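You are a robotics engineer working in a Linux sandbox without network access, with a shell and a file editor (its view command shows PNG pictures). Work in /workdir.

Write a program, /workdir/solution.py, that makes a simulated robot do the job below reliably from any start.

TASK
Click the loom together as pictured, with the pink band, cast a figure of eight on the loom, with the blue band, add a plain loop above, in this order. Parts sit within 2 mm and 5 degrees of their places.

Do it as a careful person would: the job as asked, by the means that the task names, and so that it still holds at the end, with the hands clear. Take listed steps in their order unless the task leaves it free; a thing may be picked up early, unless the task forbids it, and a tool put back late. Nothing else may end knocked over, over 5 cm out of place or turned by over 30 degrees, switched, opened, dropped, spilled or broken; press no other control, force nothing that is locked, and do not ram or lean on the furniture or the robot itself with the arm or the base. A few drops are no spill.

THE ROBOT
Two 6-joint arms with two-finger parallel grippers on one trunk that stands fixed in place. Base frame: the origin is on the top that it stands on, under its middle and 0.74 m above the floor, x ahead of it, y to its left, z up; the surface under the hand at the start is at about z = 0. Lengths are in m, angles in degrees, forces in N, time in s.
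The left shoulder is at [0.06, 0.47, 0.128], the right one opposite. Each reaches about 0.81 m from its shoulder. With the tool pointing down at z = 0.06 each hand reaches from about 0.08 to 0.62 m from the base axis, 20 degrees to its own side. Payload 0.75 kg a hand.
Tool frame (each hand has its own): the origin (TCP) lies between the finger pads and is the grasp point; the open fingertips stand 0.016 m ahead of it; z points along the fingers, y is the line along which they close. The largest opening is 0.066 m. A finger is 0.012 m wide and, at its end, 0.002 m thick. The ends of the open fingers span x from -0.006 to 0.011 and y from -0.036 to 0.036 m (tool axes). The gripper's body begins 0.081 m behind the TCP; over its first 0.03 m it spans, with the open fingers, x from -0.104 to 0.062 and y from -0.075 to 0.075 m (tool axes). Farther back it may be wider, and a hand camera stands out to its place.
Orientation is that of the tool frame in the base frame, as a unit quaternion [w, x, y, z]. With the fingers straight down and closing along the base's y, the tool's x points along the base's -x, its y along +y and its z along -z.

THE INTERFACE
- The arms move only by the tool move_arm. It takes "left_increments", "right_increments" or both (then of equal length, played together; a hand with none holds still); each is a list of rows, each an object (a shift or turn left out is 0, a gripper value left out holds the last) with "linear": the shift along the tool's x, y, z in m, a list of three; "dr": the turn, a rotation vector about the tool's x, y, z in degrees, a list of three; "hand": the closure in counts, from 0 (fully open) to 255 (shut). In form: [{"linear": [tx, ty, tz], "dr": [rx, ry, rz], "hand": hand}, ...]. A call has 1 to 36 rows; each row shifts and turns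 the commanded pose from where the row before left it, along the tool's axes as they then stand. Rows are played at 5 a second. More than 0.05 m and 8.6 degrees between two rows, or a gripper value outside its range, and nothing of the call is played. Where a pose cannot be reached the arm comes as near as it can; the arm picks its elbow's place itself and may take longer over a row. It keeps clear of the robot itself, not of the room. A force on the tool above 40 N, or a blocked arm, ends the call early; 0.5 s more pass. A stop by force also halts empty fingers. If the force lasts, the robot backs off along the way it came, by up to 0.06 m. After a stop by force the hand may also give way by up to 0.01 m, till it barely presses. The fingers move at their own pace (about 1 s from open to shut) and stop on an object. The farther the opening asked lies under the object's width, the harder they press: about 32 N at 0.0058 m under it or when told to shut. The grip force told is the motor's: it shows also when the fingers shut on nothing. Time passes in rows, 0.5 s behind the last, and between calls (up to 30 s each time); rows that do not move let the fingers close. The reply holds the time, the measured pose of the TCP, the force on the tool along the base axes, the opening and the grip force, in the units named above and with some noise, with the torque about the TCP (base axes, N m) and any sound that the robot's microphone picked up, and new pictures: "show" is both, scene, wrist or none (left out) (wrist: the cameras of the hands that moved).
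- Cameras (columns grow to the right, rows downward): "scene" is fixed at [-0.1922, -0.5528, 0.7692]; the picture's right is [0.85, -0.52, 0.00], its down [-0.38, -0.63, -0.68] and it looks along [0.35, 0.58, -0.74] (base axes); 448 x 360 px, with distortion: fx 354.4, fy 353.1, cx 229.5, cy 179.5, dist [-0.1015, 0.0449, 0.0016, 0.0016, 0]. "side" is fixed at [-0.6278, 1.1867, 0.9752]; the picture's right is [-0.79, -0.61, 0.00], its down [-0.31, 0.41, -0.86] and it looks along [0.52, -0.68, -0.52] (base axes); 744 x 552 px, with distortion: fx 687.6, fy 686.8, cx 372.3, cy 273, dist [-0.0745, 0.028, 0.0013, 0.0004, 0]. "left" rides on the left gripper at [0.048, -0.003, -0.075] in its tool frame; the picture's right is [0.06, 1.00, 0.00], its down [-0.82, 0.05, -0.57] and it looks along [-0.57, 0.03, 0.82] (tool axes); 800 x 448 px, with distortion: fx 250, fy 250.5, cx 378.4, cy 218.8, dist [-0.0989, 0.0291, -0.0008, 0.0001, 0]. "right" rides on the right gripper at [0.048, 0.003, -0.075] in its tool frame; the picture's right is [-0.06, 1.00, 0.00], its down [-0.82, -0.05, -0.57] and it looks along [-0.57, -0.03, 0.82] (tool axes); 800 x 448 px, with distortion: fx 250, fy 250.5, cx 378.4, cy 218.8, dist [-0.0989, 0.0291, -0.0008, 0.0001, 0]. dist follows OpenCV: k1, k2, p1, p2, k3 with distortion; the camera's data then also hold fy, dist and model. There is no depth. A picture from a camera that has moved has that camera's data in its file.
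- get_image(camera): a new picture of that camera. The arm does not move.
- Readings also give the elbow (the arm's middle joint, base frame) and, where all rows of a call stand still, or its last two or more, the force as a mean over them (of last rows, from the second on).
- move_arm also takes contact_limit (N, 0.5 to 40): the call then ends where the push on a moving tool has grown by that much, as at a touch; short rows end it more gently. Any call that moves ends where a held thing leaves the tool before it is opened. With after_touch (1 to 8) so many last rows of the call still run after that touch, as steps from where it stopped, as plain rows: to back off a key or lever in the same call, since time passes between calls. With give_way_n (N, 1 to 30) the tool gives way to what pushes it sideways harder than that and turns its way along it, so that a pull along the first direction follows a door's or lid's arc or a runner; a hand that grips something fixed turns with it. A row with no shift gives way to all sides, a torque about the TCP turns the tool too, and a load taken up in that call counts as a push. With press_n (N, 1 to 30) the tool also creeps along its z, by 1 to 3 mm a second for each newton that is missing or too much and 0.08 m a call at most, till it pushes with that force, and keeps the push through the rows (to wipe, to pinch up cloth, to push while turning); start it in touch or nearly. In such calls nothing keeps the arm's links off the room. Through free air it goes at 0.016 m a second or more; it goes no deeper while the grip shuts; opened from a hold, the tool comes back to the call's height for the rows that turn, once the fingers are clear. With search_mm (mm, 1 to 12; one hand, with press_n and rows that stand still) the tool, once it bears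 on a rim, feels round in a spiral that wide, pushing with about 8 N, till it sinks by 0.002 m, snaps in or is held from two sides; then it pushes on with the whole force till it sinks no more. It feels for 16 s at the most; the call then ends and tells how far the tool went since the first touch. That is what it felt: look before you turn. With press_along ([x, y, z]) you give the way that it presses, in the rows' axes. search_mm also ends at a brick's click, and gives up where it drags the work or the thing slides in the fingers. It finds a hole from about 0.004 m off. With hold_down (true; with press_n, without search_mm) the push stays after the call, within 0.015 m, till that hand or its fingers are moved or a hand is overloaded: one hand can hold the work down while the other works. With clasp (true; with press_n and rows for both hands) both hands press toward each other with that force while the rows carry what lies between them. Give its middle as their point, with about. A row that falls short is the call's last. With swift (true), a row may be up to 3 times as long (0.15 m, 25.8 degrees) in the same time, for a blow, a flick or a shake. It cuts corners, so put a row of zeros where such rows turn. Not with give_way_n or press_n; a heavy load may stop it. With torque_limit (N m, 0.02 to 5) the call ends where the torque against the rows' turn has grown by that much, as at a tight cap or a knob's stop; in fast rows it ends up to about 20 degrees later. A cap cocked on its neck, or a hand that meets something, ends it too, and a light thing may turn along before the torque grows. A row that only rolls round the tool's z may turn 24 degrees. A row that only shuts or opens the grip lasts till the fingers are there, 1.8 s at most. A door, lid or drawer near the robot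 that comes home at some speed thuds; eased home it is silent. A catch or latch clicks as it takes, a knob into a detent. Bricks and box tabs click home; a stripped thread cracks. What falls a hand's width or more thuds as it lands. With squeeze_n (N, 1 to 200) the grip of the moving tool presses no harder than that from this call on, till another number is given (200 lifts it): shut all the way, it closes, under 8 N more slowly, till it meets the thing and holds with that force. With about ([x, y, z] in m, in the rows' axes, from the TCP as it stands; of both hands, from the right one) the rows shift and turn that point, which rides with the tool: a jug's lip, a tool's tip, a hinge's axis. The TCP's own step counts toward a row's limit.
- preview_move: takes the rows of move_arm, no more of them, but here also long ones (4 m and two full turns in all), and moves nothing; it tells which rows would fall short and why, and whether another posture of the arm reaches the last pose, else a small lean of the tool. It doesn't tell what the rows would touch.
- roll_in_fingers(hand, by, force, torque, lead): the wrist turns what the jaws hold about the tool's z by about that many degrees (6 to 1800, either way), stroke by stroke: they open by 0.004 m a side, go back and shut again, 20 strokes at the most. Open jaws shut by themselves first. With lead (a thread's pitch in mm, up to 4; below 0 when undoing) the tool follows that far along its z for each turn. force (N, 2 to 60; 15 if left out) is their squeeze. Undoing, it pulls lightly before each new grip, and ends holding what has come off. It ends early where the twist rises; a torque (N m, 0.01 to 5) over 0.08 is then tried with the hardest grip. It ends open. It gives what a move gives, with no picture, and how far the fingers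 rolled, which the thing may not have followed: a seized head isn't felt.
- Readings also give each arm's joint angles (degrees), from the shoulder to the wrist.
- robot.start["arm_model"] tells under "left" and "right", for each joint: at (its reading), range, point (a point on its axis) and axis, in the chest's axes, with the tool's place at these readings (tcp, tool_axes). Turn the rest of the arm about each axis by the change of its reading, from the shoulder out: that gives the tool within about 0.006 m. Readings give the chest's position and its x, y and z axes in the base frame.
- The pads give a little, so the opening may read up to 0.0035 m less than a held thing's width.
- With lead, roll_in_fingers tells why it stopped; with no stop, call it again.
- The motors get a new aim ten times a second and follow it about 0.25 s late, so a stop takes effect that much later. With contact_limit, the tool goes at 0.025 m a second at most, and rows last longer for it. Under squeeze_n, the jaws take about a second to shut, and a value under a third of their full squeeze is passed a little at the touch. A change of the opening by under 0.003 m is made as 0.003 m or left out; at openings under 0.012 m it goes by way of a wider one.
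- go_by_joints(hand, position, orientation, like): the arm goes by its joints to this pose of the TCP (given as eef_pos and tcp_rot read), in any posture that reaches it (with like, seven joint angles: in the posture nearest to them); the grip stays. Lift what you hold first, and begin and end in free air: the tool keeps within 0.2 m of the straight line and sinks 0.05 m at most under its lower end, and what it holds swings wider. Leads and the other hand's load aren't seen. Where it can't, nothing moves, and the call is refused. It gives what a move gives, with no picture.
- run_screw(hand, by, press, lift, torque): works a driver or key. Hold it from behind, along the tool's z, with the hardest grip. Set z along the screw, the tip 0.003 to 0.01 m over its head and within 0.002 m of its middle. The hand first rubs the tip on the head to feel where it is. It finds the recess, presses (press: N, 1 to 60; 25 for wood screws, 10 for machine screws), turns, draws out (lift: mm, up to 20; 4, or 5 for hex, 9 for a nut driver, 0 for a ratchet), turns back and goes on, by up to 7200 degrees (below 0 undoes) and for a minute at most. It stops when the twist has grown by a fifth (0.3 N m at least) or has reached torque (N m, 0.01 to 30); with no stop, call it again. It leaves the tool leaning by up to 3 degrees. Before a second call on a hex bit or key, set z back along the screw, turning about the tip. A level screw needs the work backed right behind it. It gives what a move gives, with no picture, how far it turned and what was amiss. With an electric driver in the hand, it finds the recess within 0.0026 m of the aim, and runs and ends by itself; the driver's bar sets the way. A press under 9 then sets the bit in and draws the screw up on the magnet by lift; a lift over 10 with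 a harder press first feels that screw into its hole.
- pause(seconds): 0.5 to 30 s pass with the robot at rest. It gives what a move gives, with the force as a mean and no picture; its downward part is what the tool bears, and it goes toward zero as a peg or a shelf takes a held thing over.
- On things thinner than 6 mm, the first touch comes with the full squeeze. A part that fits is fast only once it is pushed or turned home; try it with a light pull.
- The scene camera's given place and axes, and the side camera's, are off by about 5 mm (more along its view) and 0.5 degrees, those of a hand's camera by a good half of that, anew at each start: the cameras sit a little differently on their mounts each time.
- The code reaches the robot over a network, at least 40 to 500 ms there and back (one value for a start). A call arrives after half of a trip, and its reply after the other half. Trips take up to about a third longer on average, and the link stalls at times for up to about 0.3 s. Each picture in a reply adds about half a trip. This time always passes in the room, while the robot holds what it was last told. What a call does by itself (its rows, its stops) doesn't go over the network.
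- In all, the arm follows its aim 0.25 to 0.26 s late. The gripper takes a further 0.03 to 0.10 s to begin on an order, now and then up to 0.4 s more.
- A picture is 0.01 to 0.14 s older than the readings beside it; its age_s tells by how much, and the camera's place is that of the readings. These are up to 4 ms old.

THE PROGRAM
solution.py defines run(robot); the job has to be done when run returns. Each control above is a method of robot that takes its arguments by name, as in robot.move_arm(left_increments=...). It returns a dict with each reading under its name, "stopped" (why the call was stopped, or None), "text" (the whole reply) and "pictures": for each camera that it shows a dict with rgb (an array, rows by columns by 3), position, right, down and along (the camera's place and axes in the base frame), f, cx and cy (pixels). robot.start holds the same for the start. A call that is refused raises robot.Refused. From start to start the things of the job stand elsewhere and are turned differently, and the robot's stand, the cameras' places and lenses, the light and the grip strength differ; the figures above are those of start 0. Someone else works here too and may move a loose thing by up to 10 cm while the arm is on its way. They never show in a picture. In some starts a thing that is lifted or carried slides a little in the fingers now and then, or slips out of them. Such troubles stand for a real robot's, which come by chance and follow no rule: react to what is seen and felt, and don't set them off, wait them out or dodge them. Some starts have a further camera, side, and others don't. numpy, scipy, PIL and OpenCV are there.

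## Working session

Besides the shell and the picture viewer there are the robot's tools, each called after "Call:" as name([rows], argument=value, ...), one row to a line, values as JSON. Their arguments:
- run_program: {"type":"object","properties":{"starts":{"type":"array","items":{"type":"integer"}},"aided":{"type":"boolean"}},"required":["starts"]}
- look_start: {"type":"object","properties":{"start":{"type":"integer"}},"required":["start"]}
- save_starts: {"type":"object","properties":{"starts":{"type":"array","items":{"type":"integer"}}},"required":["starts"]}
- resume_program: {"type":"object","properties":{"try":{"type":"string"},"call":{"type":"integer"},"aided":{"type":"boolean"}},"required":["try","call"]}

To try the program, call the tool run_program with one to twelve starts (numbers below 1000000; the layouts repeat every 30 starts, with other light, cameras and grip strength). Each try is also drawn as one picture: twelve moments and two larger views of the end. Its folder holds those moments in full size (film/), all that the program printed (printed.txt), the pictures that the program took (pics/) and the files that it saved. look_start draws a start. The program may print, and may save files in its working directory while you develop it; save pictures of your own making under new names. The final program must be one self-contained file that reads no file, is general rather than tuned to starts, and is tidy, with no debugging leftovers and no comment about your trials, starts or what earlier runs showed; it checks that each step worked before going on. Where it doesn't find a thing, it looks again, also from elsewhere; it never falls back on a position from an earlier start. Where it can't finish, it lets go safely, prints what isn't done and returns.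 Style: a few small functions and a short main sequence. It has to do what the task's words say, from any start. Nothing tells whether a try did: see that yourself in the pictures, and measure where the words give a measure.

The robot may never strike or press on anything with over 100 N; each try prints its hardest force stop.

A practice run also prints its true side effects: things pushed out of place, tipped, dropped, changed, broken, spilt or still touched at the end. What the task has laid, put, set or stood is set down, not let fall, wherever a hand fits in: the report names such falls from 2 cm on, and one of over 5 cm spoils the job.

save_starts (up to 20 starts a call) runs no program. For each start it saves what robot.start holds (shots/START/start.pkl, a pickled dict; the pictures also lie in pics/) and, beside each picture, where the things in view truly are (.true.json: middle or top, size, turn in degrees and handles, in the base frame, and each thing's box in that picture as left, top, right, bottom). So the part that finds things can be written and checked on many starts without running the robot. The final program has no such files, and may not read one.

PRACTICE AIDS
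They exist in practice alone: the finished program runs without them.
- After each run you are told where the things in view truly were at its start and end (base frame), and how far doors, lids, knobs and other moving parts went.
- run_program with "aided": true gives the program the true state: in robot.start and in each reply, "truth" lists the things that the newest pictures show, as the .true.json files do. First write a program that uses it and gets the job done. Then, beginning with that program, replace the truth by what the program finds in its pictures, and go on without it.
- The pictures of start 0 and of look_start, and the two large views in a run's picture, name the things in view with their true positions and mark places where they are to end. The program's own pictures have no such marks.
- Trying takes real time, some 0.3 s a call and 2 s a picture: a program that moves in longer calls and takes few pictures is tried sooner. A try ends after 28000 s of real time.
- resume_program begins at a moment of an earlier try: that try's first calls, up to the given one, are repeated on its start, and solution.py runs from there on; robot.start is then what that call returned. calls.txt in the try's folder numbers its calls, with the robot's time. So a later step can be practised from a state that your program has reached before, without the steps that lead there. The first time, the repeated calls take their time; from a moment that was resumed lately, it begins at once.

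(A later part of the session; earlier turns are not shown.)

View /workdir/v/a.png

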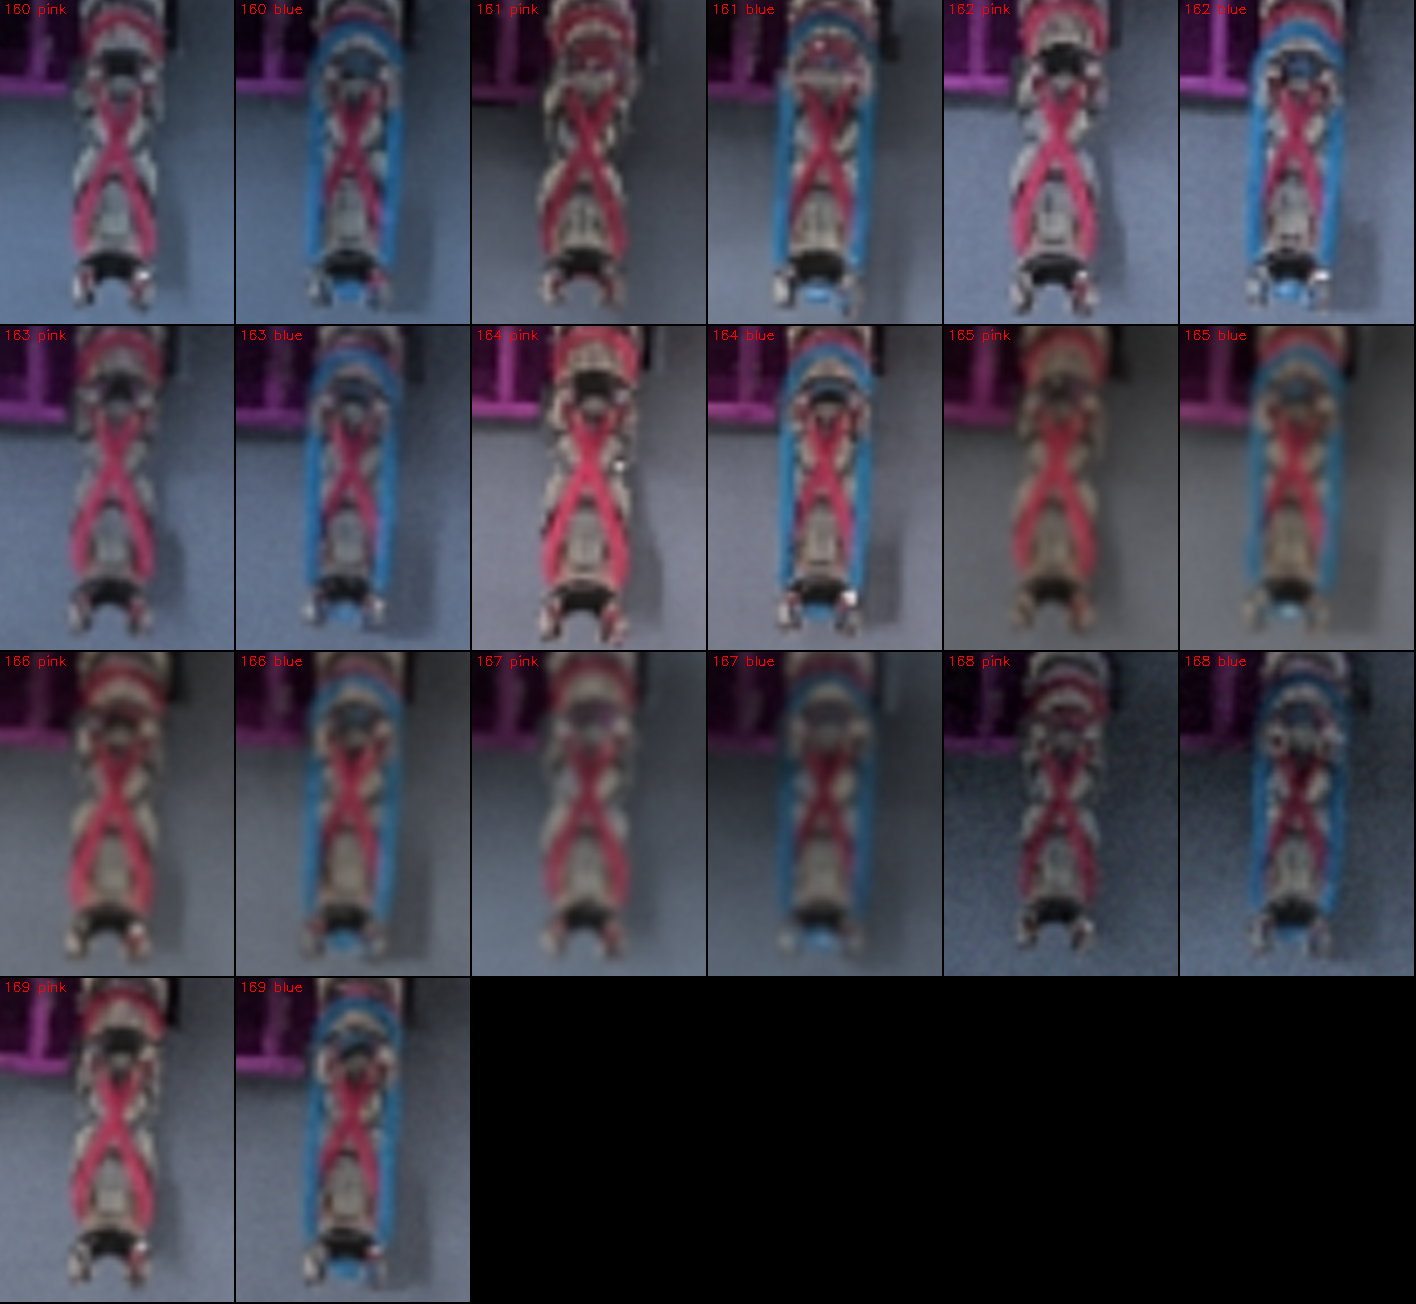

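```bash
cd /workdir; ls; wc -l src/*; cat runs/086_start167/dbg.txt | head -200
```

```text
dev
pics
runs
shots
solution.py
src
src_bak1
src_bak10
src_bak11
src_bak12
src_bak13
src_bak14
src_bak2
src_bak3
src_bak4
src_bak5
src_bak6
src_bak7
src_bak8
src_bak9
start0
tools
v
   80 src/10_geometry.py
  178 src/20_view.py
  197 src/25_parts.py
  293 src/30_arm.py
  312 src/40_scene.py
  262 src/45_search.py
  350 src/50_handling.py
  231 src/60_bands.py
   30 src/70_main.py
 1933 total
calib 24 22 70
 search [array([ 0.14, -0.08])]
  recognise ['r3', 'r4', 'r5', 'r6'] [[0.94, 0.92, 0.85, 0.81], [0.67, 0.69, 0.71, 0.69], [0.68, 0.87, 0.86, 0.83], [0.91, 0.73, 0.74, 0.68]]
  hint [ 219.14 -258.05] -140 (array([ 219.88, -257.23,    4.4 ]), -140, array([0., 0., 1.]))
  recognise ['r5', 'r6'] [[0.95, 0.91], [0.72, 0.75], [0.74, 0.81], [0.81, 0.8]]
  hint [  31.48 -281.81] -163 (array([  31.68, -282.1 ,    4.4 ]), -162, array([-0.,  0.,  1.]))
  recognise ['r3', 'r4'] [[0.93, 0.86], [0.74, 0.7], [0.76, 0.89], [0.87, 0.79]]
  hint [ 196.12 -378.5 ] 128 (array([ 197.  , -379.79,    4.4 ]), 128, array([0., 0., 1.]))
  recognise ['l5', 'r5'] [[0.89, 0.81], [0.68, 0.79], [0.87, 0.57], [0.75, 0.6], [0.92, 0.84], [0.0, 0.0], [0.92, 0.84], [0.0, 0.0], [0.92, 0.84], [0.0, 0.0], [0.71, 0.85], [0.0, 0.0], [0.9, 0.64], [0.0, 0.0], [0.91, 0.63], [0.0, 0.0]]
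  recognise ['l15', 'l16'] [[0.88, 0.89], [0.5, 0.82], [0.81, 0.64], [0.51, 0.64], [0.92, 0.93], [0.0, 0.0], [0.92, 0.93], [0.0, 0.0], [0.92, 0.93], [0.0, 0.0], [0.0, 0.0], [0.0, 0.0], [0.93, 0.66], [0.0, 0.0], [0.0, 0.0], [0.0, 0.0]]
  hint [71.13 83.8 ] -177 (array([73.66, 82.9 ,  4.39]), -176, array([-0.,  0.,  1.]))
 search [array([ 0.14, -0.07])]
  recognise ['l17'] [[0.17], [0.15], [0.14], [0.13], [0.14]] []
  hint [-114.   86.] 132 None
  recognise ['l18', 'l19'] [[0.31, 0.18], [0.11, 0.11], [0.1, 0.16], [0.04, 0.09], [0.03, 0.04]] []
  hint [274.  38.] 168 (array([277.42,  41.73,   3.95]), 168, array([-0.  ,  1.  , -0.03]))
  recognise ['l20', 'l21'] [[0.35, 0.12], [0.16, 0.06], [0.11, 0.03], [0.05, 0.31], [0.21, 0.27]] []
  hint [132. 282.] 32 (array([123.33, 288.08,  11.49]), 34, array([0., 0., 1.]))
  recognise ['l22', 'l23'] [[0.35, 0.19], [0.14, 0.17], [0.1, 0.21], [0.08, 0.18], [0.09, 0.12]] []
  hint [300. 152.] 80 (array([304.5 , 149.63,   3.92]), 78, array([-0.  ,  1.  , -0.03]))
  recognise ['l24'] [[0.09], [0.08], [0.03], [0.13], [0.05]] []
  hint [ 62. 368.] 180 None
 search [array([ 0.14, -0.07])]
  recognise ['l25', 'l26'] [[0.11, 0.2], [0.11, 0.07], [0.19, 0.14], [0.06, 0.04], [0.06, 0.08]] [0.08, 0.13, 0.06, 0.12, 0.11, 0.1, 0.12]
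  hint [214.  34.] 180 None
 search [array([0.2, 0. ])]
  recognise ['l29', 'l30'] [[0.08, 0.1], [0.12, 0.12], [0.07, 0.07], [0.02, 0.08], [0.06, 0.08]] []
  hint [168. 334.] -84 None
 search [array([ 0.2, -0.2])]
 search [array([0., 0.])]
   [call 269 t=517.2] stopped in row 19 (right hand): the force on the tool passed its limit at 49 N (the readings are from after the stop); the commanded pose is now the measured one []
  recognise ['r19'] [[0.04], [0.02], [0.04], [-0.01], [-0.0]] []
  hint [ -34. -642.] -92 None
  recognise [] [[], [], [], [], []] []
  hint [-206. -698.] 92 None
  recognise ['r20'] [[0.06], [0.05], [0.06], [0.05], [0.07]] []
  hint [-240. -684.] 180 None
   [call 282 t=537.5] stopped in row 11 (right hand): the arm was blocked (hand on something outside); the commanded pose is now the measured one []
  recognise [] [[], [], [], [], []] []
  hint [-54.  68.] -168 None
 search [array([ 0. , -0.2])]
   [call 287 t=540.5] stopped in row 6 (right hand): the arm was blocked (hand on something outside); the commanded pose is now the measured one []
   [call 290 t=542.6] stopped in row 4 (right hand): the force on the tool passed its limit at 43 N (the readings are from after the stop); the commanded pose is now the measured one []
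   [call 293 t=544.9] stopped in row 6 (right hand): the arm was blocked (hand on something outside); the commanded pose is now the measured one []
 search [array([0.4, 0. ])]
   [call 296 t=551.3] stopped in row 6 (right hand): the arm was blocked (hand on something outside); the commanded pose is now the measured one []
   [call 299 t=553.6] stopped in row 6 (right hand): the arm was blocked (hand on something outside); the commanded pose is now the measured one []
 search [array([0.2, 0.2])]
   [call 302 t=559.2] stopped in row 5 (right hand): the arm was blocked (hand on something outside); the commanded pose is now the measured one []
   [call 305 t=561.5] stopped in row 5 (right hand): the arm was blocked (hand on something outside); the commanded pose is now the measured one []
   [call 308 t=563.6] stopped in row 5 (right hand): the arm was blocked (hand on something outside); the commanded pose is now the measured one []
 search [array([ 0.4, -0.2])]
   [call 311 t=569.8] stopped in row 5 (right hand): the arm was blocked (hand on something outside); the commanded pose is now the measured one []
   [call 314 t=571.8] stopped in row 4 (right hand): the force on the tool passed its limit at 42 N (the readings are from after the stop); the commanded pose is now the measured one []
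   [call 317 t=574.1] stopped in row 6 (right hand): the arm was blocked (hand on something outside); the commanded pose is now the measured one []
 search [array([0. , 0.2])]
   [call 320 t=580.3] stopped in row 5 (right hand): the arm was blocked (hand on something outside); the commanded pose is now the measured one []
   [call 323 t=582.3] stopped in row 4 (right hand): the force on the tool passed its limit at 40 N (the readings are from after the stop); the commanded pose is now the measured one []
   [call 326 t=584.4] stopped in row 6 (right hand): the arm was blocked (hand on something outside); the commanded pose is now the measured one []
 search [array([ 0.2, -0.4])]
   [call 329 t=589.9] stopped in row 7 (right hand): the arm was blocked; the commanded pose is now the measured one []
 search [array([ 0. , -0.4])]
  recognise [] [[], [], [], [], []] []
  hint [-142.  578.] 92 None
  recognise ['l33'] [[0.12], [0.08], [0.08], [0.09], [0.02]] []
  hint [158. 570.] -88 None
  recognise ['l34'] [[0.06], [0.15], [0.15], [0.05], [0.03]] []
  hint [ -8. 328.] -100 None
  recognise ['l35', 'l36'] [[0.12, 0.08], [0.06, 0.09], [0.11, 0.07], [0.02, 0.08], [0.05, 0.11]] []
  hint [ 80. 202.] 76 None
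  recognise ['l37', 'l38'] [[0.02, 0.07], [0.12, 0.1], [0.08, 0.1], [0.02, 0.04], [-0.01, 0.06]] []
  hint [ 94. 336.] 88 None
 search [array([0.4, 0.2])]
  recognise ['r24'] [[0.06], [0.05], [0.07], [0.02], [0.02]] []
  hint [-164.  -86.] 44 None
  recognise ['r25', 'r26'] [[0.06, 0.09], [-0.01, 0.1], [0.07, 0.09], [0.05, 0.14], [0.04, -0.04]] []
  hint [ 328. -576.] -104 None
  recognise ['r27', 'r28'] [[0.06, -0.0], [0.0, 0.01], [0.06, 0.06], [0.03, 0.01], [-0.02, 0.05]] []
  hint [ 176. -434.] 88 None
  recognise ['r29', 'r30'] [[0.07, 0.03], [0.06, 0.05], [0.04, 0.02], [0.02, 0.05], [-0.02, -0.02]] []
  hint [ -80. -144.] -140 None
  recognise ['r31', 'r32'] [[0.06, 0.05], [0.04, 0.05], [0.05, 0.09], [0.07, 0.05], [-0.05, -0.04]] []
  hint [ 220. -376.] 124 None
 search [array([ 0.4, -0.4])]
  recognise ['l41', 'l42'] [[0.03, 0.07], [0.03, 0.05], [0.05, 0.04], [0.03, 0.07], [-0.04, 0.01]] []
  hint [-186.  538.] 116 None
  recognise ['l43', 'l44'] [[0.04, 0.06], [0.06, 0.03], [0.06, 0.05], [0.03, 0.0], [0.03, 0.0]] []
  hint [-178.  350.] 120 None
  recognise [] [[], [], [], [], []] []
  hint [130. 570.] -48 None
  recognise ['l45', 'l46'] [[0.05, 0.06], [0.05, 0.05], [0.05, 0.06], [0.01, 0.03], [0.0, 0.02]] []
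  hint [-82. 216.] 132 None
  recognise ['l47', 'l48'] [[0.04, 0.03], [0.1, 0.05], [0.04, 0.01], [-0.02, -0.03], [0.05, 0.06]] []
  hint [180. 380.] 112 None
 search [array([0.2, 0.4])]
 search [array([0. , 0.4])]
  recognise ['r35', 'r36'] [[0.13, 0.04], [0.05, 0.05], [0.14, 0.06], [0.03, -0.03], [0.03, 0.01]] []
  hint [  88. -312.] 104 None
  recognise ['r37', 'r38'] [[0.05, 0.03], [0.05, 0.04], [0.11, 0.11], [0.08, 0.0], [-0.02, -0.05]] []
  hint [220. -68.] -92 None
  recognise ['r39', 'r40'] [[0.04, 0.04], [0.04, 0.06], [0.04, 0.03], [0.01, 0.02], [0.01, 0.03]] []
  hint [ 144. -394.] -72 None
  recognise ['l53', 'l54'] [[0.13, 0.05], [0.16, 0.07], [0.16, 0.07], [0.1, 0.18], [0.03, -0.05]] []
  hint [ 90. 100.] 172 None
  recognise ['r41', 'r42'] [[0.04, 0.05], [0.05, 0.05], [-0.01, 0.0], [-0.02, -0.0], [0.0, 0.05]] []
  hint [ 158. -586.] 104 None
 search [array([0.4, 0.4])]
found [('c', array([ 219.88, -257.23,    4.4 ])), ('c', array([  31.68, -282.1 ,    4.4 ])), ('c', array([ 197.  , -379.79,    4.4 ])), ('c', array([73.66, 82.9 ,  4.39])), ('p', array([277.42,  41.73,   3.95])), ('p', array([123.33, 288.08,  11.49])), ('p', array([304.5 , 149.63,   3.92]))]
  ck before cross piece 1 620
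cross piece 1 right [ 219.88 -257.23] -> [136.64   8.99] 0.0 tilt 0.0 J3 135.0 622
  located r43 215 [ 0.24  0.4  -0.   -0.    0.   -0.34]
  down 2 [-0.04 -0.98 -0.92] [-0.    1.11  0.21] [-1.2 -0.9  1.3]
  gripped 0.0128 [ 0.32 -0.89  0.81  0.14  1.02  0.09] [-0.19 -0.59 -0.03]
  tweak 168 [ 0.16  0.09 -0.15]
  in hand r44 101 [-0.35  0.11 -0.4  -0.46  0.4  -0.4 ] 0.0128
  landed 3 [-0.19  0.45  0.12 -0.21 -0.08  0.04] [2.1 7.3 0.9]
  push 7 [-0.11  1.03  0.15] [0.79 3.16 2.91] False
  push 10 [-0.1   1.04  0.06] [0.25 0.64 7.16] False
  push 13 [-0.1   1.08  0.03] [-0.09  0.91  7.47] False
   [call 648 t=1270.6] None ['heard: snap']
  push 16 [ 0.01  0.56 -0.87] [0.6  1.3  7.79] True
  eased [ 0.01  0.56 -0.87] [-0.62 -2.48  4.19]
  opened [-0.2   0.01  0.  ] [-0.23  0.47 -0.15]
  risen [-0.32 -0.07 30.47]
  tweak 199 [ 0.07 -0.34  0.43]
  seated True r45 223 [-0.07  0.25  0.06 -0.36  0.94  0.05]
  ck before cross piece 2 653
cross piece 1 right [  31.68 -282.1 ] -> [136.64 -51.01] 0.0 tilt 0.0 J3 150.0 655
  located r46 214 [-0.62 -0.5  -0.   -0.    0.   -0.4 ]
  down 2 [-0.13  0.51 -0.05] [-0.15  0.33 -0.12] [ 0.1 -1.5  1.4]
  gripped 0.0128 [ 0.11  1.4  -0.36 -0.28  0.39 -0.05] [ 0.32 -0.9  -0.18]
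  tweak 185 [0.25 0.06 0.05]
  in hand r47 110 [-0.6   0.09  0.04 -0.11  0.51 -0.16] 0.0128
  landed 5 [-0.01 -0.11  1.24 -0.05 -0.01  0.07] [-0.8 -0.7  4.8]
  push 7 [-0.1  -0.07  1.19] [0.87 0.54 4.52] False
  push 10 [-0.11 -0.08  1.09] [ 0.38  0.75 10.06] False
  push 13 [-0.11 -0.08  1.09] [ 0.66  0.63 10.37] False
  push 16 [-0.11 -0.08  1.  ] [-0.3   0.44 14.33] False
  push 19 [-0.13  0.13  0.9 ] [ 0.77  1.45 20.83] False
  push 22 [-0.13  0.14  0.99] [ 0.11  1.07 20.07] False
  push 25 [-0.03  0.39  0.9 ] [ 0.16  0.47 23.24] False
   [call 684 t=1319.2] None ['heard: snap']
  push 28 [-0.17  0.11 -0.29] [ 0.86  1.81 24.64] True
  eased [-0.18  0.11 -0.29] [-0.44 -1.15  5.2 ]
  opened [ 0.17 -0.    0.09] [ 0.1  -1.22 -0.35]
  risen [-0.57 -1.38 28.  ]
  tweak 224 [0.16 0.11 0.26]
  seated True r48 219 [-0.05  0.35  0.31 -0.51  0.94 -0.44]
  ck before cross piece 3 691
cross piece 1 right [ 197.   -379.79] -> [ 136.64 -111.01] 0.0 tilt 0.0 J3 155.0 693
  located r49 259 [-0.36  0.01 -0.   -0.    0.    0.79]
  down 5 [0.17 0.01 0.16] [ 0.    0.19 -0.41] [-1.4 -0.2  0.1]
  gripped 0.0128 [-0.77 -0.3  -0.36  0.15  0.39 -0.48] [ 0.05  0.53 -0.18]
  tweak 201 [ 0.21  0.   -0.14]
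  in hand r50 114 [-0.34  0.13  0.18 -0.49  0.35  0.18] 0.0128
  landed 5 [ 0.16  0.29  0.82 -0.14 -0.07 -0.41] [0.1 0.7 7.3]
  push 7 [0.13 0.41 0.83] [-0.21 -2.39  7.45] False
  push 10 [ 0.03 -0.08  0.81] [-0.1  -0.18  7.7 ] False
  push 13 [0.03 0.   0.64] [ 0.52  1.47 13.61] False
  push 16 [0.13 0.21 0.63] [-0.23  0.31 16.88] False
  push 19 [0.11 0.31 0.64] [-0.57 -1.17 15.24] False
  push 22 [0.11 0.24 0.49] [-0.14  0.63 18.76] False
  push 25 [0.1  0.02 0.41] [ 0.15  0.44 22.93] False
   [call 725 t=1374.5] None ['heard: snap']
  push 28 [-0.07  0.39 -0.74] [ 1.22  3.96 25.45] True
  eased [-0.09  0.39 -0.83] [-0.33 -2.45  5.67]
  opened [ 0.13 -0.01 -0.  ] [ 0.   -0.17  0.25]
  risen [ 0.06 -0.87 25.94]
  tweak 236 [0.42 0.27 0.12]
  seated True r51 220 [ 0.03  0.4   0.4  -0.69  1.03 -0.33]
  ck before cross piece 4 732
cross piece 1 right [73.66 82.9 ] -> [ 136.65 -171.01] 0.0 tilt 0.0 J3 55.0 734
  located r52 204 [ 0.6   1.51 -0.   -0.    0.   -0.13]
  down 3 [ 0.11 -0.04  0.41] [ 0.21 -0.03  0.12] [0.2 1.4 1.9]
  gripped 0.0128 [ 0.33 -0.64  1.81  0.24 -0.02  0.09] [0.39 4.42 6.49]
  tweak 176 [ 0.04 -0.45 -0.31]
  in hand r53 108 [-0.45  0.11 -1.37 -0.36  0.97 -0.61] 0.0128
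  landed 9 [-0.29  0.    1.   -0.05  0.03 -0.22] [0.4 0.  4.3]
  push 7 [-0.26  0.12  0.86] [-0.3 -1.9  7.3] False
  push 10 [-0.24  0.02  0.85] [0.51 0.28 9.23] False
  push 13 [-0.16 -0.11  0.78] [-0.75  0.94 11.21] False
  push 16 [-0.2  -0.11  0.69] [ 0.16  1.55 15.22] False
   [call 767 t=1430.6] None ['heard: snap']
  push 19 [ 0.02  0.37 -0.22] [ 1.58  1.88 14.26] True
  eased [ 0.03  0.49 -0.3 ] [0.17 0.34 5.93]
  opened [-0.12  0.07  0.12] [-0.02 -0.83  0.07]
  risen [-0.15 -1.15 28.86]
  tweak 217 [ 0.04  0.23 -0.34]
  seated True r54 217 [-0.02  0.56  0.14 -0.11  1.19 -0.12]
  ck before peg bar 1 774
peg bar 1 left [123.33 288.08] -> [153.34 -21.01] -90.0 tilt 0.0 J3 150.0 789
  located l57 0.082 None
  across [('l58', 0.023), ('l59', 0.274)] [array([-0.49,  0.58, -0.01])]
  down 1 [-0.77 -1.82  5.22] [0.99 0.47 0.36] [-2.3  1.  12.5]
  down 2 [ 1.09 -2.96  5.3 ] [ 1.24  0.4  -0.09] [-1.1  0.8  7.3]
  down 1 [ 0.88 -2.31  5.02] [1.01 0.42 0.15] [ 0.8  0.1 13.1]
  gripped 0.0087 [ 0.7  -1.21 -5.45  0.71  0.85  0.06] [-4.76  6.67 16.06]
  tweak 125 [ 0.12 -0.11  0.4 ]
  in hand l60 0.105 None 0.0078
  in hand l60 0.111 None 0.0078
```

```bash
cd /workdir; sed -n 200,330p runs/086_start167/dbg.txt; cat runs/086_start167/printed.txt | tail -30; ls runs/086_start167; sed -n 255,335p runs/086_start167/calls.txt
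```

```text
  in hand l60 0.111 None 0.0078
TROUBLE 824 a peg bar shifted in the fingers 0.0078 [152.38 -23.1   48.43] 
  ck trouble 824
  put [-1.36 -0.07  0.58 -0.1  -0.05 -0.15] [-0.5  2.5  5.6]
  opened [ 0.33 -0.27  0.11] [-0.5   1.48 -0.13]
  risen [-0.06 -0.87 28.89]
 search [array([0.1, 0.1])]
  recognise ['l63', 'l64'] [[0.25, 0.28], [0.17, 0.2], [0.12, 0.13], [0.13, 0.14], [0.13, 0.14]] [0.06, 0.16, 0.09, 0.13, 0.11, 0.22, 0.11]
  hint [86. 96.] -120 (array([87.75, 97.68,  4.12]), -121, array([-0.  ,  1.  , -0.03]))
  recognise ['l65', 'l66'] [[0.2, 0.18], [0.1, 0.18], [0.11, 0.1], [0.02, 0.12], [0.03, 0.08]] []
  hint [-92.  82.] 116 (array([-77.13,  40.11,   4.28]), 113, array([-0.  ,  1.  , -0.03]))
  ck put down 872
peg bar 2 left [275.02  30.49] -> [208.   4.] -90.0 tilt 42.0 J3 114.0 901
  located l67 0.183 [ 0.1  -0.01  0.22 -0.    1.45  0.  ]
  down 3 [-0.43 -0.31  1.16] [-0.22 -0.19 -0.56] [-1.6  3.1  5. ]
  gripped 0.0241 [ 1.11  0.27 -0.58 -0.22 -0.23 -0.56] [ 0.66 -0.05  0.66]
  in hand l68 0.162 [ 0.73 -0.6  -2.23 -0.52 -0.23  0.4 ] 0.0241
  put [ 0.23  0.78  1.32  0.61 -1.27 -0.08] [-3.2  6.3  5.2]
  opened [-0.   -0.07  0.09] [ 1.36 -1.84  0.06]
  risen [ 0.73 -1.57 33.99]
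  ck put down 928
peg bar 1 right [207.14   3.23] -> [153.34 -21.01] -90.0 tilt 0.0 J3 77.0 935
  located r55 0.256 [ 3.38  1.19 -0.01  0.01 -0.   -2.17]
  down 3 [ 0.91 -0.22 -0.74] [ 0.08 -0.03 -0.13] [ 1.8  5.7 -1.6]
  gripped 0.0078 [ 0.44 -0.81  1.42  0.08 -0.04 -0.13] [ 0.12 -0.24 -0.18]
  tweak 73 [-0.22  0.4   0.16]
  in hand r56 0.307 [-0.25 -0.22 -2.08  0.   -1.25  0.69] 0.0078
  gap 0.39 48
  landed 7 [ 0.84 -0.11  2.32  0.03 -0.3  -0.08] [-0.8 -0.5  4.8]
  push 7 [-0.31 -0.58  1.95] [0.8  2.32 5.58] False
  push 10 [-0.24 -0.37 -0.68] [ 0.05 -0.21  8.38] False
   [call 962 t=1706.8] None ['heard: snap']
  push 13 [-0.13  0.03 -1.57] [ 0.62  3.51 12.52] True
  eased [-0.01  0.01 -1.58] [-0.32 -3.14  6.59]
  opened [ 0.09 -0.47  0.1 ] [-0.28 -1.17 -0.33]
  risen [-0.07 -0.33 29.58]
  tweak 100 [-0.06 -0.28  0.21]
  seated True r57 0.221 [ 0.43 -0.2  -1.16  0.07  0.07 -0.66]
  ck before peg bar 2 967
peg bar 2 left [97.6  91.76] -> [208. -28.] -90.0 tilt 42.0 J3 133.0 991
  located l69 0.21 [-0.47 -0.    2.62 -0.    0.23 -0.01]
  down 4 [-0.5   0.16  0.2 ] [ 0.14  0.12 -0.2 ] [0.3 1.  5.2]
  gripped 0.0241 [-0.26 -0.16 -0.53  0.19  0.16 -0.35] [ 0.27 -0.55  0.79]
  in hand l70 0.074 None 0.0241
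  in hand l70 0.057 None 0.0241
  put [ 0.77 -1.84  1.27  0.56 -0.92 -0.05] [-1.2  1.8  5.7]
  opened [-0.11  0.12 -0.1 ] [ 1.87 -2.61  0.05]
  risen [ 0.04  0.01 28.77]
  ck put down 1022
peg bar 1 right [207.52 -26.15] -> [ 153.34 -141.01] -90.0 tilt 0.0 J3 86.0 1037
  located r58 0.24 [ 2.35 -1.58  0.01  0.01  0.   -0.5 ]
  down 4 [ 0.72 -0.07 -0.87] [ 0.18 -0.08  0.2 ] [-0.9 -3.7 -0.3]
  gripped 0.0078 [-0.29 -0.72  1.44  0.22 -0.2   0.18] [0.79 2.63 0.71]
  tweak 124 [-0.    0.5  -0.12]
  in hand r59 0.289 [-0.05  0.14 -1.41 -0.18 -0.4  -0.57] 0.0078
  gap 0.49 46
  landed 8 [ 0.15  0.28  2.52 -0.02 -0.18  0.01] [ 0.2 -1.   4.3]
  push 7 [0.3  0.03 2.18] [-0.03  1.03  7.34] False
  push 10 [0.13 0.36 1.2 ] [1.2  4.1  3.54] False
   [call 1067 t=1829.9] None ['heard: snap']
  push 13 [-0.05  0.48 -0.68] [-0.24  0.84 10.04] True
  eased [-0.07  0.51 -0.72] [ 0.31 -0.56  6.6 ]
  opened [ 0.12  0.11 -0.02] [ 0.31 -0.29  0.83]
  risen [-1.79 -2.35 30.61]
  tweak 165 [ 0.11 -0.35  0.16]
  seated True r60 0.253 [-0.19 -0.38 -1.77  0.08 -0.12 -0.23]
  ck before peg bar 3 1072
peg bar 3 left [293.25 151.99] -> [196.5  52. ] 90.0 tilt 0.0 J3 105.0 1087
  located l71 0.236 [-0.26  0.01  0.29  0.    1.17 -0.  ]
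  down 4 [-0.14  0.98 -0.28] [ 0.27 -0.17  0.02] [-3.3  2.5  1.1]
  gripped 0.0244 [-0.53  0.   -0.02  0.27 -0.08  0.11] [-0.26  0.49 -0.13]
  in hand l72 0.432 [ 0.88 -0.53  0.36  0.59 -0.49  1.33] 0.0244
  put [-1.   -0.76  1.06  1.09 -0.29  0.16] [-1.9  3.8  5.5]
  opened [-0.4  -0.61  0.45] [-0.07  0.75 -0.31]
  risen [-0.21 -1.72 30.21]
  ck put down 1113
peg bar 2 left [195.5   52.74] -> [208.  68.] -60.0 tilt 47.0 J3 68.0 1128
  located l73 0.616 [-0.41 -0.   -0.36 -0.01 -0.02 -0.  ]
  down 4 [ 0.11  1.18 -0.61] [-0.01 -0.06 -0.1 ] [-1.9  2.  -0.2]
  gripped 0.0241 [ 0.29 -1.21  0.27  0.03 -0.1  -0.18] [-0.22  0.65 -0.17]
  in hand l74 0.582 [ 0.23 -2.05 -1.76  1.21  0.92 -0.18] 0.0241
  put [ 0.12  1.17  1.87 -0.7   0.07 -0.31] [0.7 1.  4.1]
  opened [-0.1   0.21 -0.2 ] [ 1.08 -0.77  0.06]
  risen [-2.09  2.12 26.44]
  ck put down 1155
peg bar 1 right [206.18  68.28] -> [119.94 -21.01] -90.0 tilt 0.0 J3 52.0 1161
  located r61 0.24 [ 2.64 -0.43  0.01  0.01 -0.   -0.83]
  down 4 [ 1.08  0.72 -1.39] [-0.18  0.6  -0.09] [-1.8 -5.9  0. ]
  gripped 0.0078 [-1.08 -2.18 -1.03 -0.03  0.44 -0.09] [-1.38 -5.18 -0.16]
  tweak 65 [-0.27  0.18  0.51]
  in hand r62 0.322 [-0.93 -0.17 -1.7  -0.31 -0.61  0.44] 0.0078
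  gap 0.43 46
  landed 6 [ 0.47  0.23  1.52 -0.46 -1.64  0.67] [-1.6 -2.3  4.7]
  push 7 [0.16 0.08 0.37] [-0.54  1.18  4.99] False
  push 10 [0.07 0.08 0.05] [-0.46 -1.24  7.32] False
  push 13 [ 0.07  0.08 -0.05] [ 0.47  3.6  12.88] False
   [call 1190 t=1994.0] None ['heard: snap']
  push 16 [ 0.27  0.22 -1.03] [-0.25 -0.52 13.77] True
  eased [ 0.17  0.2  -1.04] [-0.19  0.23  4.68]
  opened [ 0.09 -0.05  0.  ] [0.   0.78 0.2 ]
  risen [-0.43  1.08 28.36]
  tweak 75 [-0.04  0.19 -0.24]
  seated True r63 0.259 [-0.07  0.   -1.76  0.5  -0.38 -0.47]
  ck before peg bar 4 1196
NO PLAN [array([-77.13,  40.11,   4.28])]
  ck no plan 1199
 search [array([-0.09,  0.04])]
  recognise ['l76'] [[0.44], [0.19], [0.17], [0.11], [0.09]] []
  hint [-114.   88.] 136 (array([-115.2 ,   86.46,    4.17]), 135, array([-0.  ,  1.  , -0.03]))
peg bar 2 left [-123.36   78.37] -> [  48. -140.] 120.0 tilt 47.0 J3 138.0 1238
  located l77 0.481 [-0.02  0.01  1.58 -0.   -0.19  0.  ]
  down 7 [ 0.94 -0.07  0.27] [-0.09  0.28 -0.42] [1.1 1.5 1.3]
  gripped 0.0241 [-0.2  -0.32 -0.88  0.15  0.09 -0.14] [-0.29 -1.09 -0.47]
  in hand l78 0.535 [-0.51  0.35 -0.93 -0.36  0.36 -0.43] 0.0241
  put [ 0.19  0.76 -0.21 -0.89 -0.06 -0.7 ] [-1.   3.5  4.4]
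  opened [ 0.4  -0.46  0.1 ] [-0.23  0.78  0.14]
  risen [ 1.84 -1.78 35.57]
  ck put down 1268
peg bar 1 right [  47.62 -139.34] -> [ 119.94 -141.01] -90.0 tilt 0.0 J3 122.0 1274
  located r65 0.252 [ 0.63  0.34 -0.01 -0.01 -0.    1.46]
  down 6 [-0.71  0.58  0.56] [0.09 0.21 0.09] [ 0.9 -0.7  0.5]
  gripped 0.0078 [ 1.06 -0.66 -0.45  0.05  0.27  0.01] [0.02 1.72 0.  ]
  tweak 69 [ 0.18 -0.    0.22]
  in hand r66 0.293 [-0.27 -0.02 -1.24  0.21 -0.86  0.27] 0.0078
  gap -0.21 48
TROUBLE 1294 a peg bar is the wrong way round 0.0078 [ 119.3  -140.06   44.91] 
  ck trouble 1294
  put [ 0.01 -0.5  -0.13  0.34  0.21  0.15] [-0.5 -5.4  9.2]
  opened [-0.    0.01  0.09] [ 0.07  0.73 -0.35]
  risen [-0.14 -0.84 29.01]
 search [array([ 0.05, -0.14])]
TROUBLE 824 a peg bar shifted in the fingers w=0.0078
TROUBLE 1294 a peg bar is the wrong way round w=0.0078
cpu 229 calls 1559 t 2551
calls.txt
ck_1022.pkl
ck_1072.pkl
ck_1113.pkl
ck_1155.pkl
ck_1196.pkl
ck_1199.pkl
ck_1268.pkl
ck_1294.pkl
ck_1325.pkl
ck_1362.pkl
ck_1401.pkl
ck_1426.pkl
ck_1468.pkl
ck_1499.pkl
ck_620.pkl
ck_653.pkl
ck_691.pkl
ck_732.pkl
ck_774.pkl
ck_824.pkl
ck_872.pkl
ck_928.pkl
ck_967.pkl
dbg.txt
film
film.png
log.pkl
pics
printed.txt
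solution.py
255 486.0 s move_arm
256 488.5 s move_arm
257 490.6 s move_arm
258 491.5 s move_arm
259 491.7 s preview_move
260 492.0 s preview_move
261 497.7 s move_arm
262 499.8 s move_arm
263 500.6 s move_arm
264 505.1 s preview_move
265 505.4 s preview_move
266 510.7 s move_arm
267 512.5 s move_arm
268 512.9 s preview_move
269 517.2 s move_arm
270 517.5 s preview_move
271 517.7 s preview_move
272 520.8 s move_arm
273 522.7 s move_arm
274 523.6 s move_arm
275 525.1 s preview_move
276 525.4 s preview_move
277 529.9 s move_arm
278 532.0 s move_arm
279 532.8 s move_arm
280 534.4 s preview_move
281 534.8 s preview_move
282 537.5 s move_arm
283 537.9 s preview_move
284 538.1 s preview_move
285 538.3 s preview_move
286 538.7 s preview_move
287 540.5 s move_arm
288 540.7 s preview_move
289 541.1 s preview_move
290 542.6 s move_arm
291 542.8 s preview_move
292 543.1 s preview_move
293 544.9 s move_arm
294 549.1 s preview_move
295 549.5 s preview_move
296 551.3 s move_arm
297 551.4 s preview_move
298 551.7 s preview_move
299 553.6 s move_arm
300 557.2 s preview_move
301 557.6 s preview_move
302 559.2 s move_arm
303 559.4 s preview_move
304 560.0 s preview_move
305 561.5 s move_arm
306 561.7 s preview_move
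307 562.0 s preview_move
308 563.6 s move_arm
309 567.8 s preview_move
310 568.1 s preview_move
311 569.8 s move_arm
312 570.0 s preview_move
313 570.4 s preview_move
314 571.8 s move_arm
315 572.0 s preview_move
316 572.3 s preview_move
317 574.1 s move_arm
318 578.4 s preview_move
319 578.7 s preview_move
320 580.3 s move_arm
321 580.5 s preview_move
322 580.9 s preview_move
323 582.3 s move_arm
324 582.4 s preview_move
325 582.7 s preview_move
326 584.4 s move_arm
327 587.6 s preview_move
328 587.9 s preview_move
329 589.9 s move_arm
330 590.1 s preview_move
331 590.4 s preview_move
332 597.6 s move_arm
333 599.7 s move_arm
334 600.6 s move_arm
335 604.5 s preview_move
```

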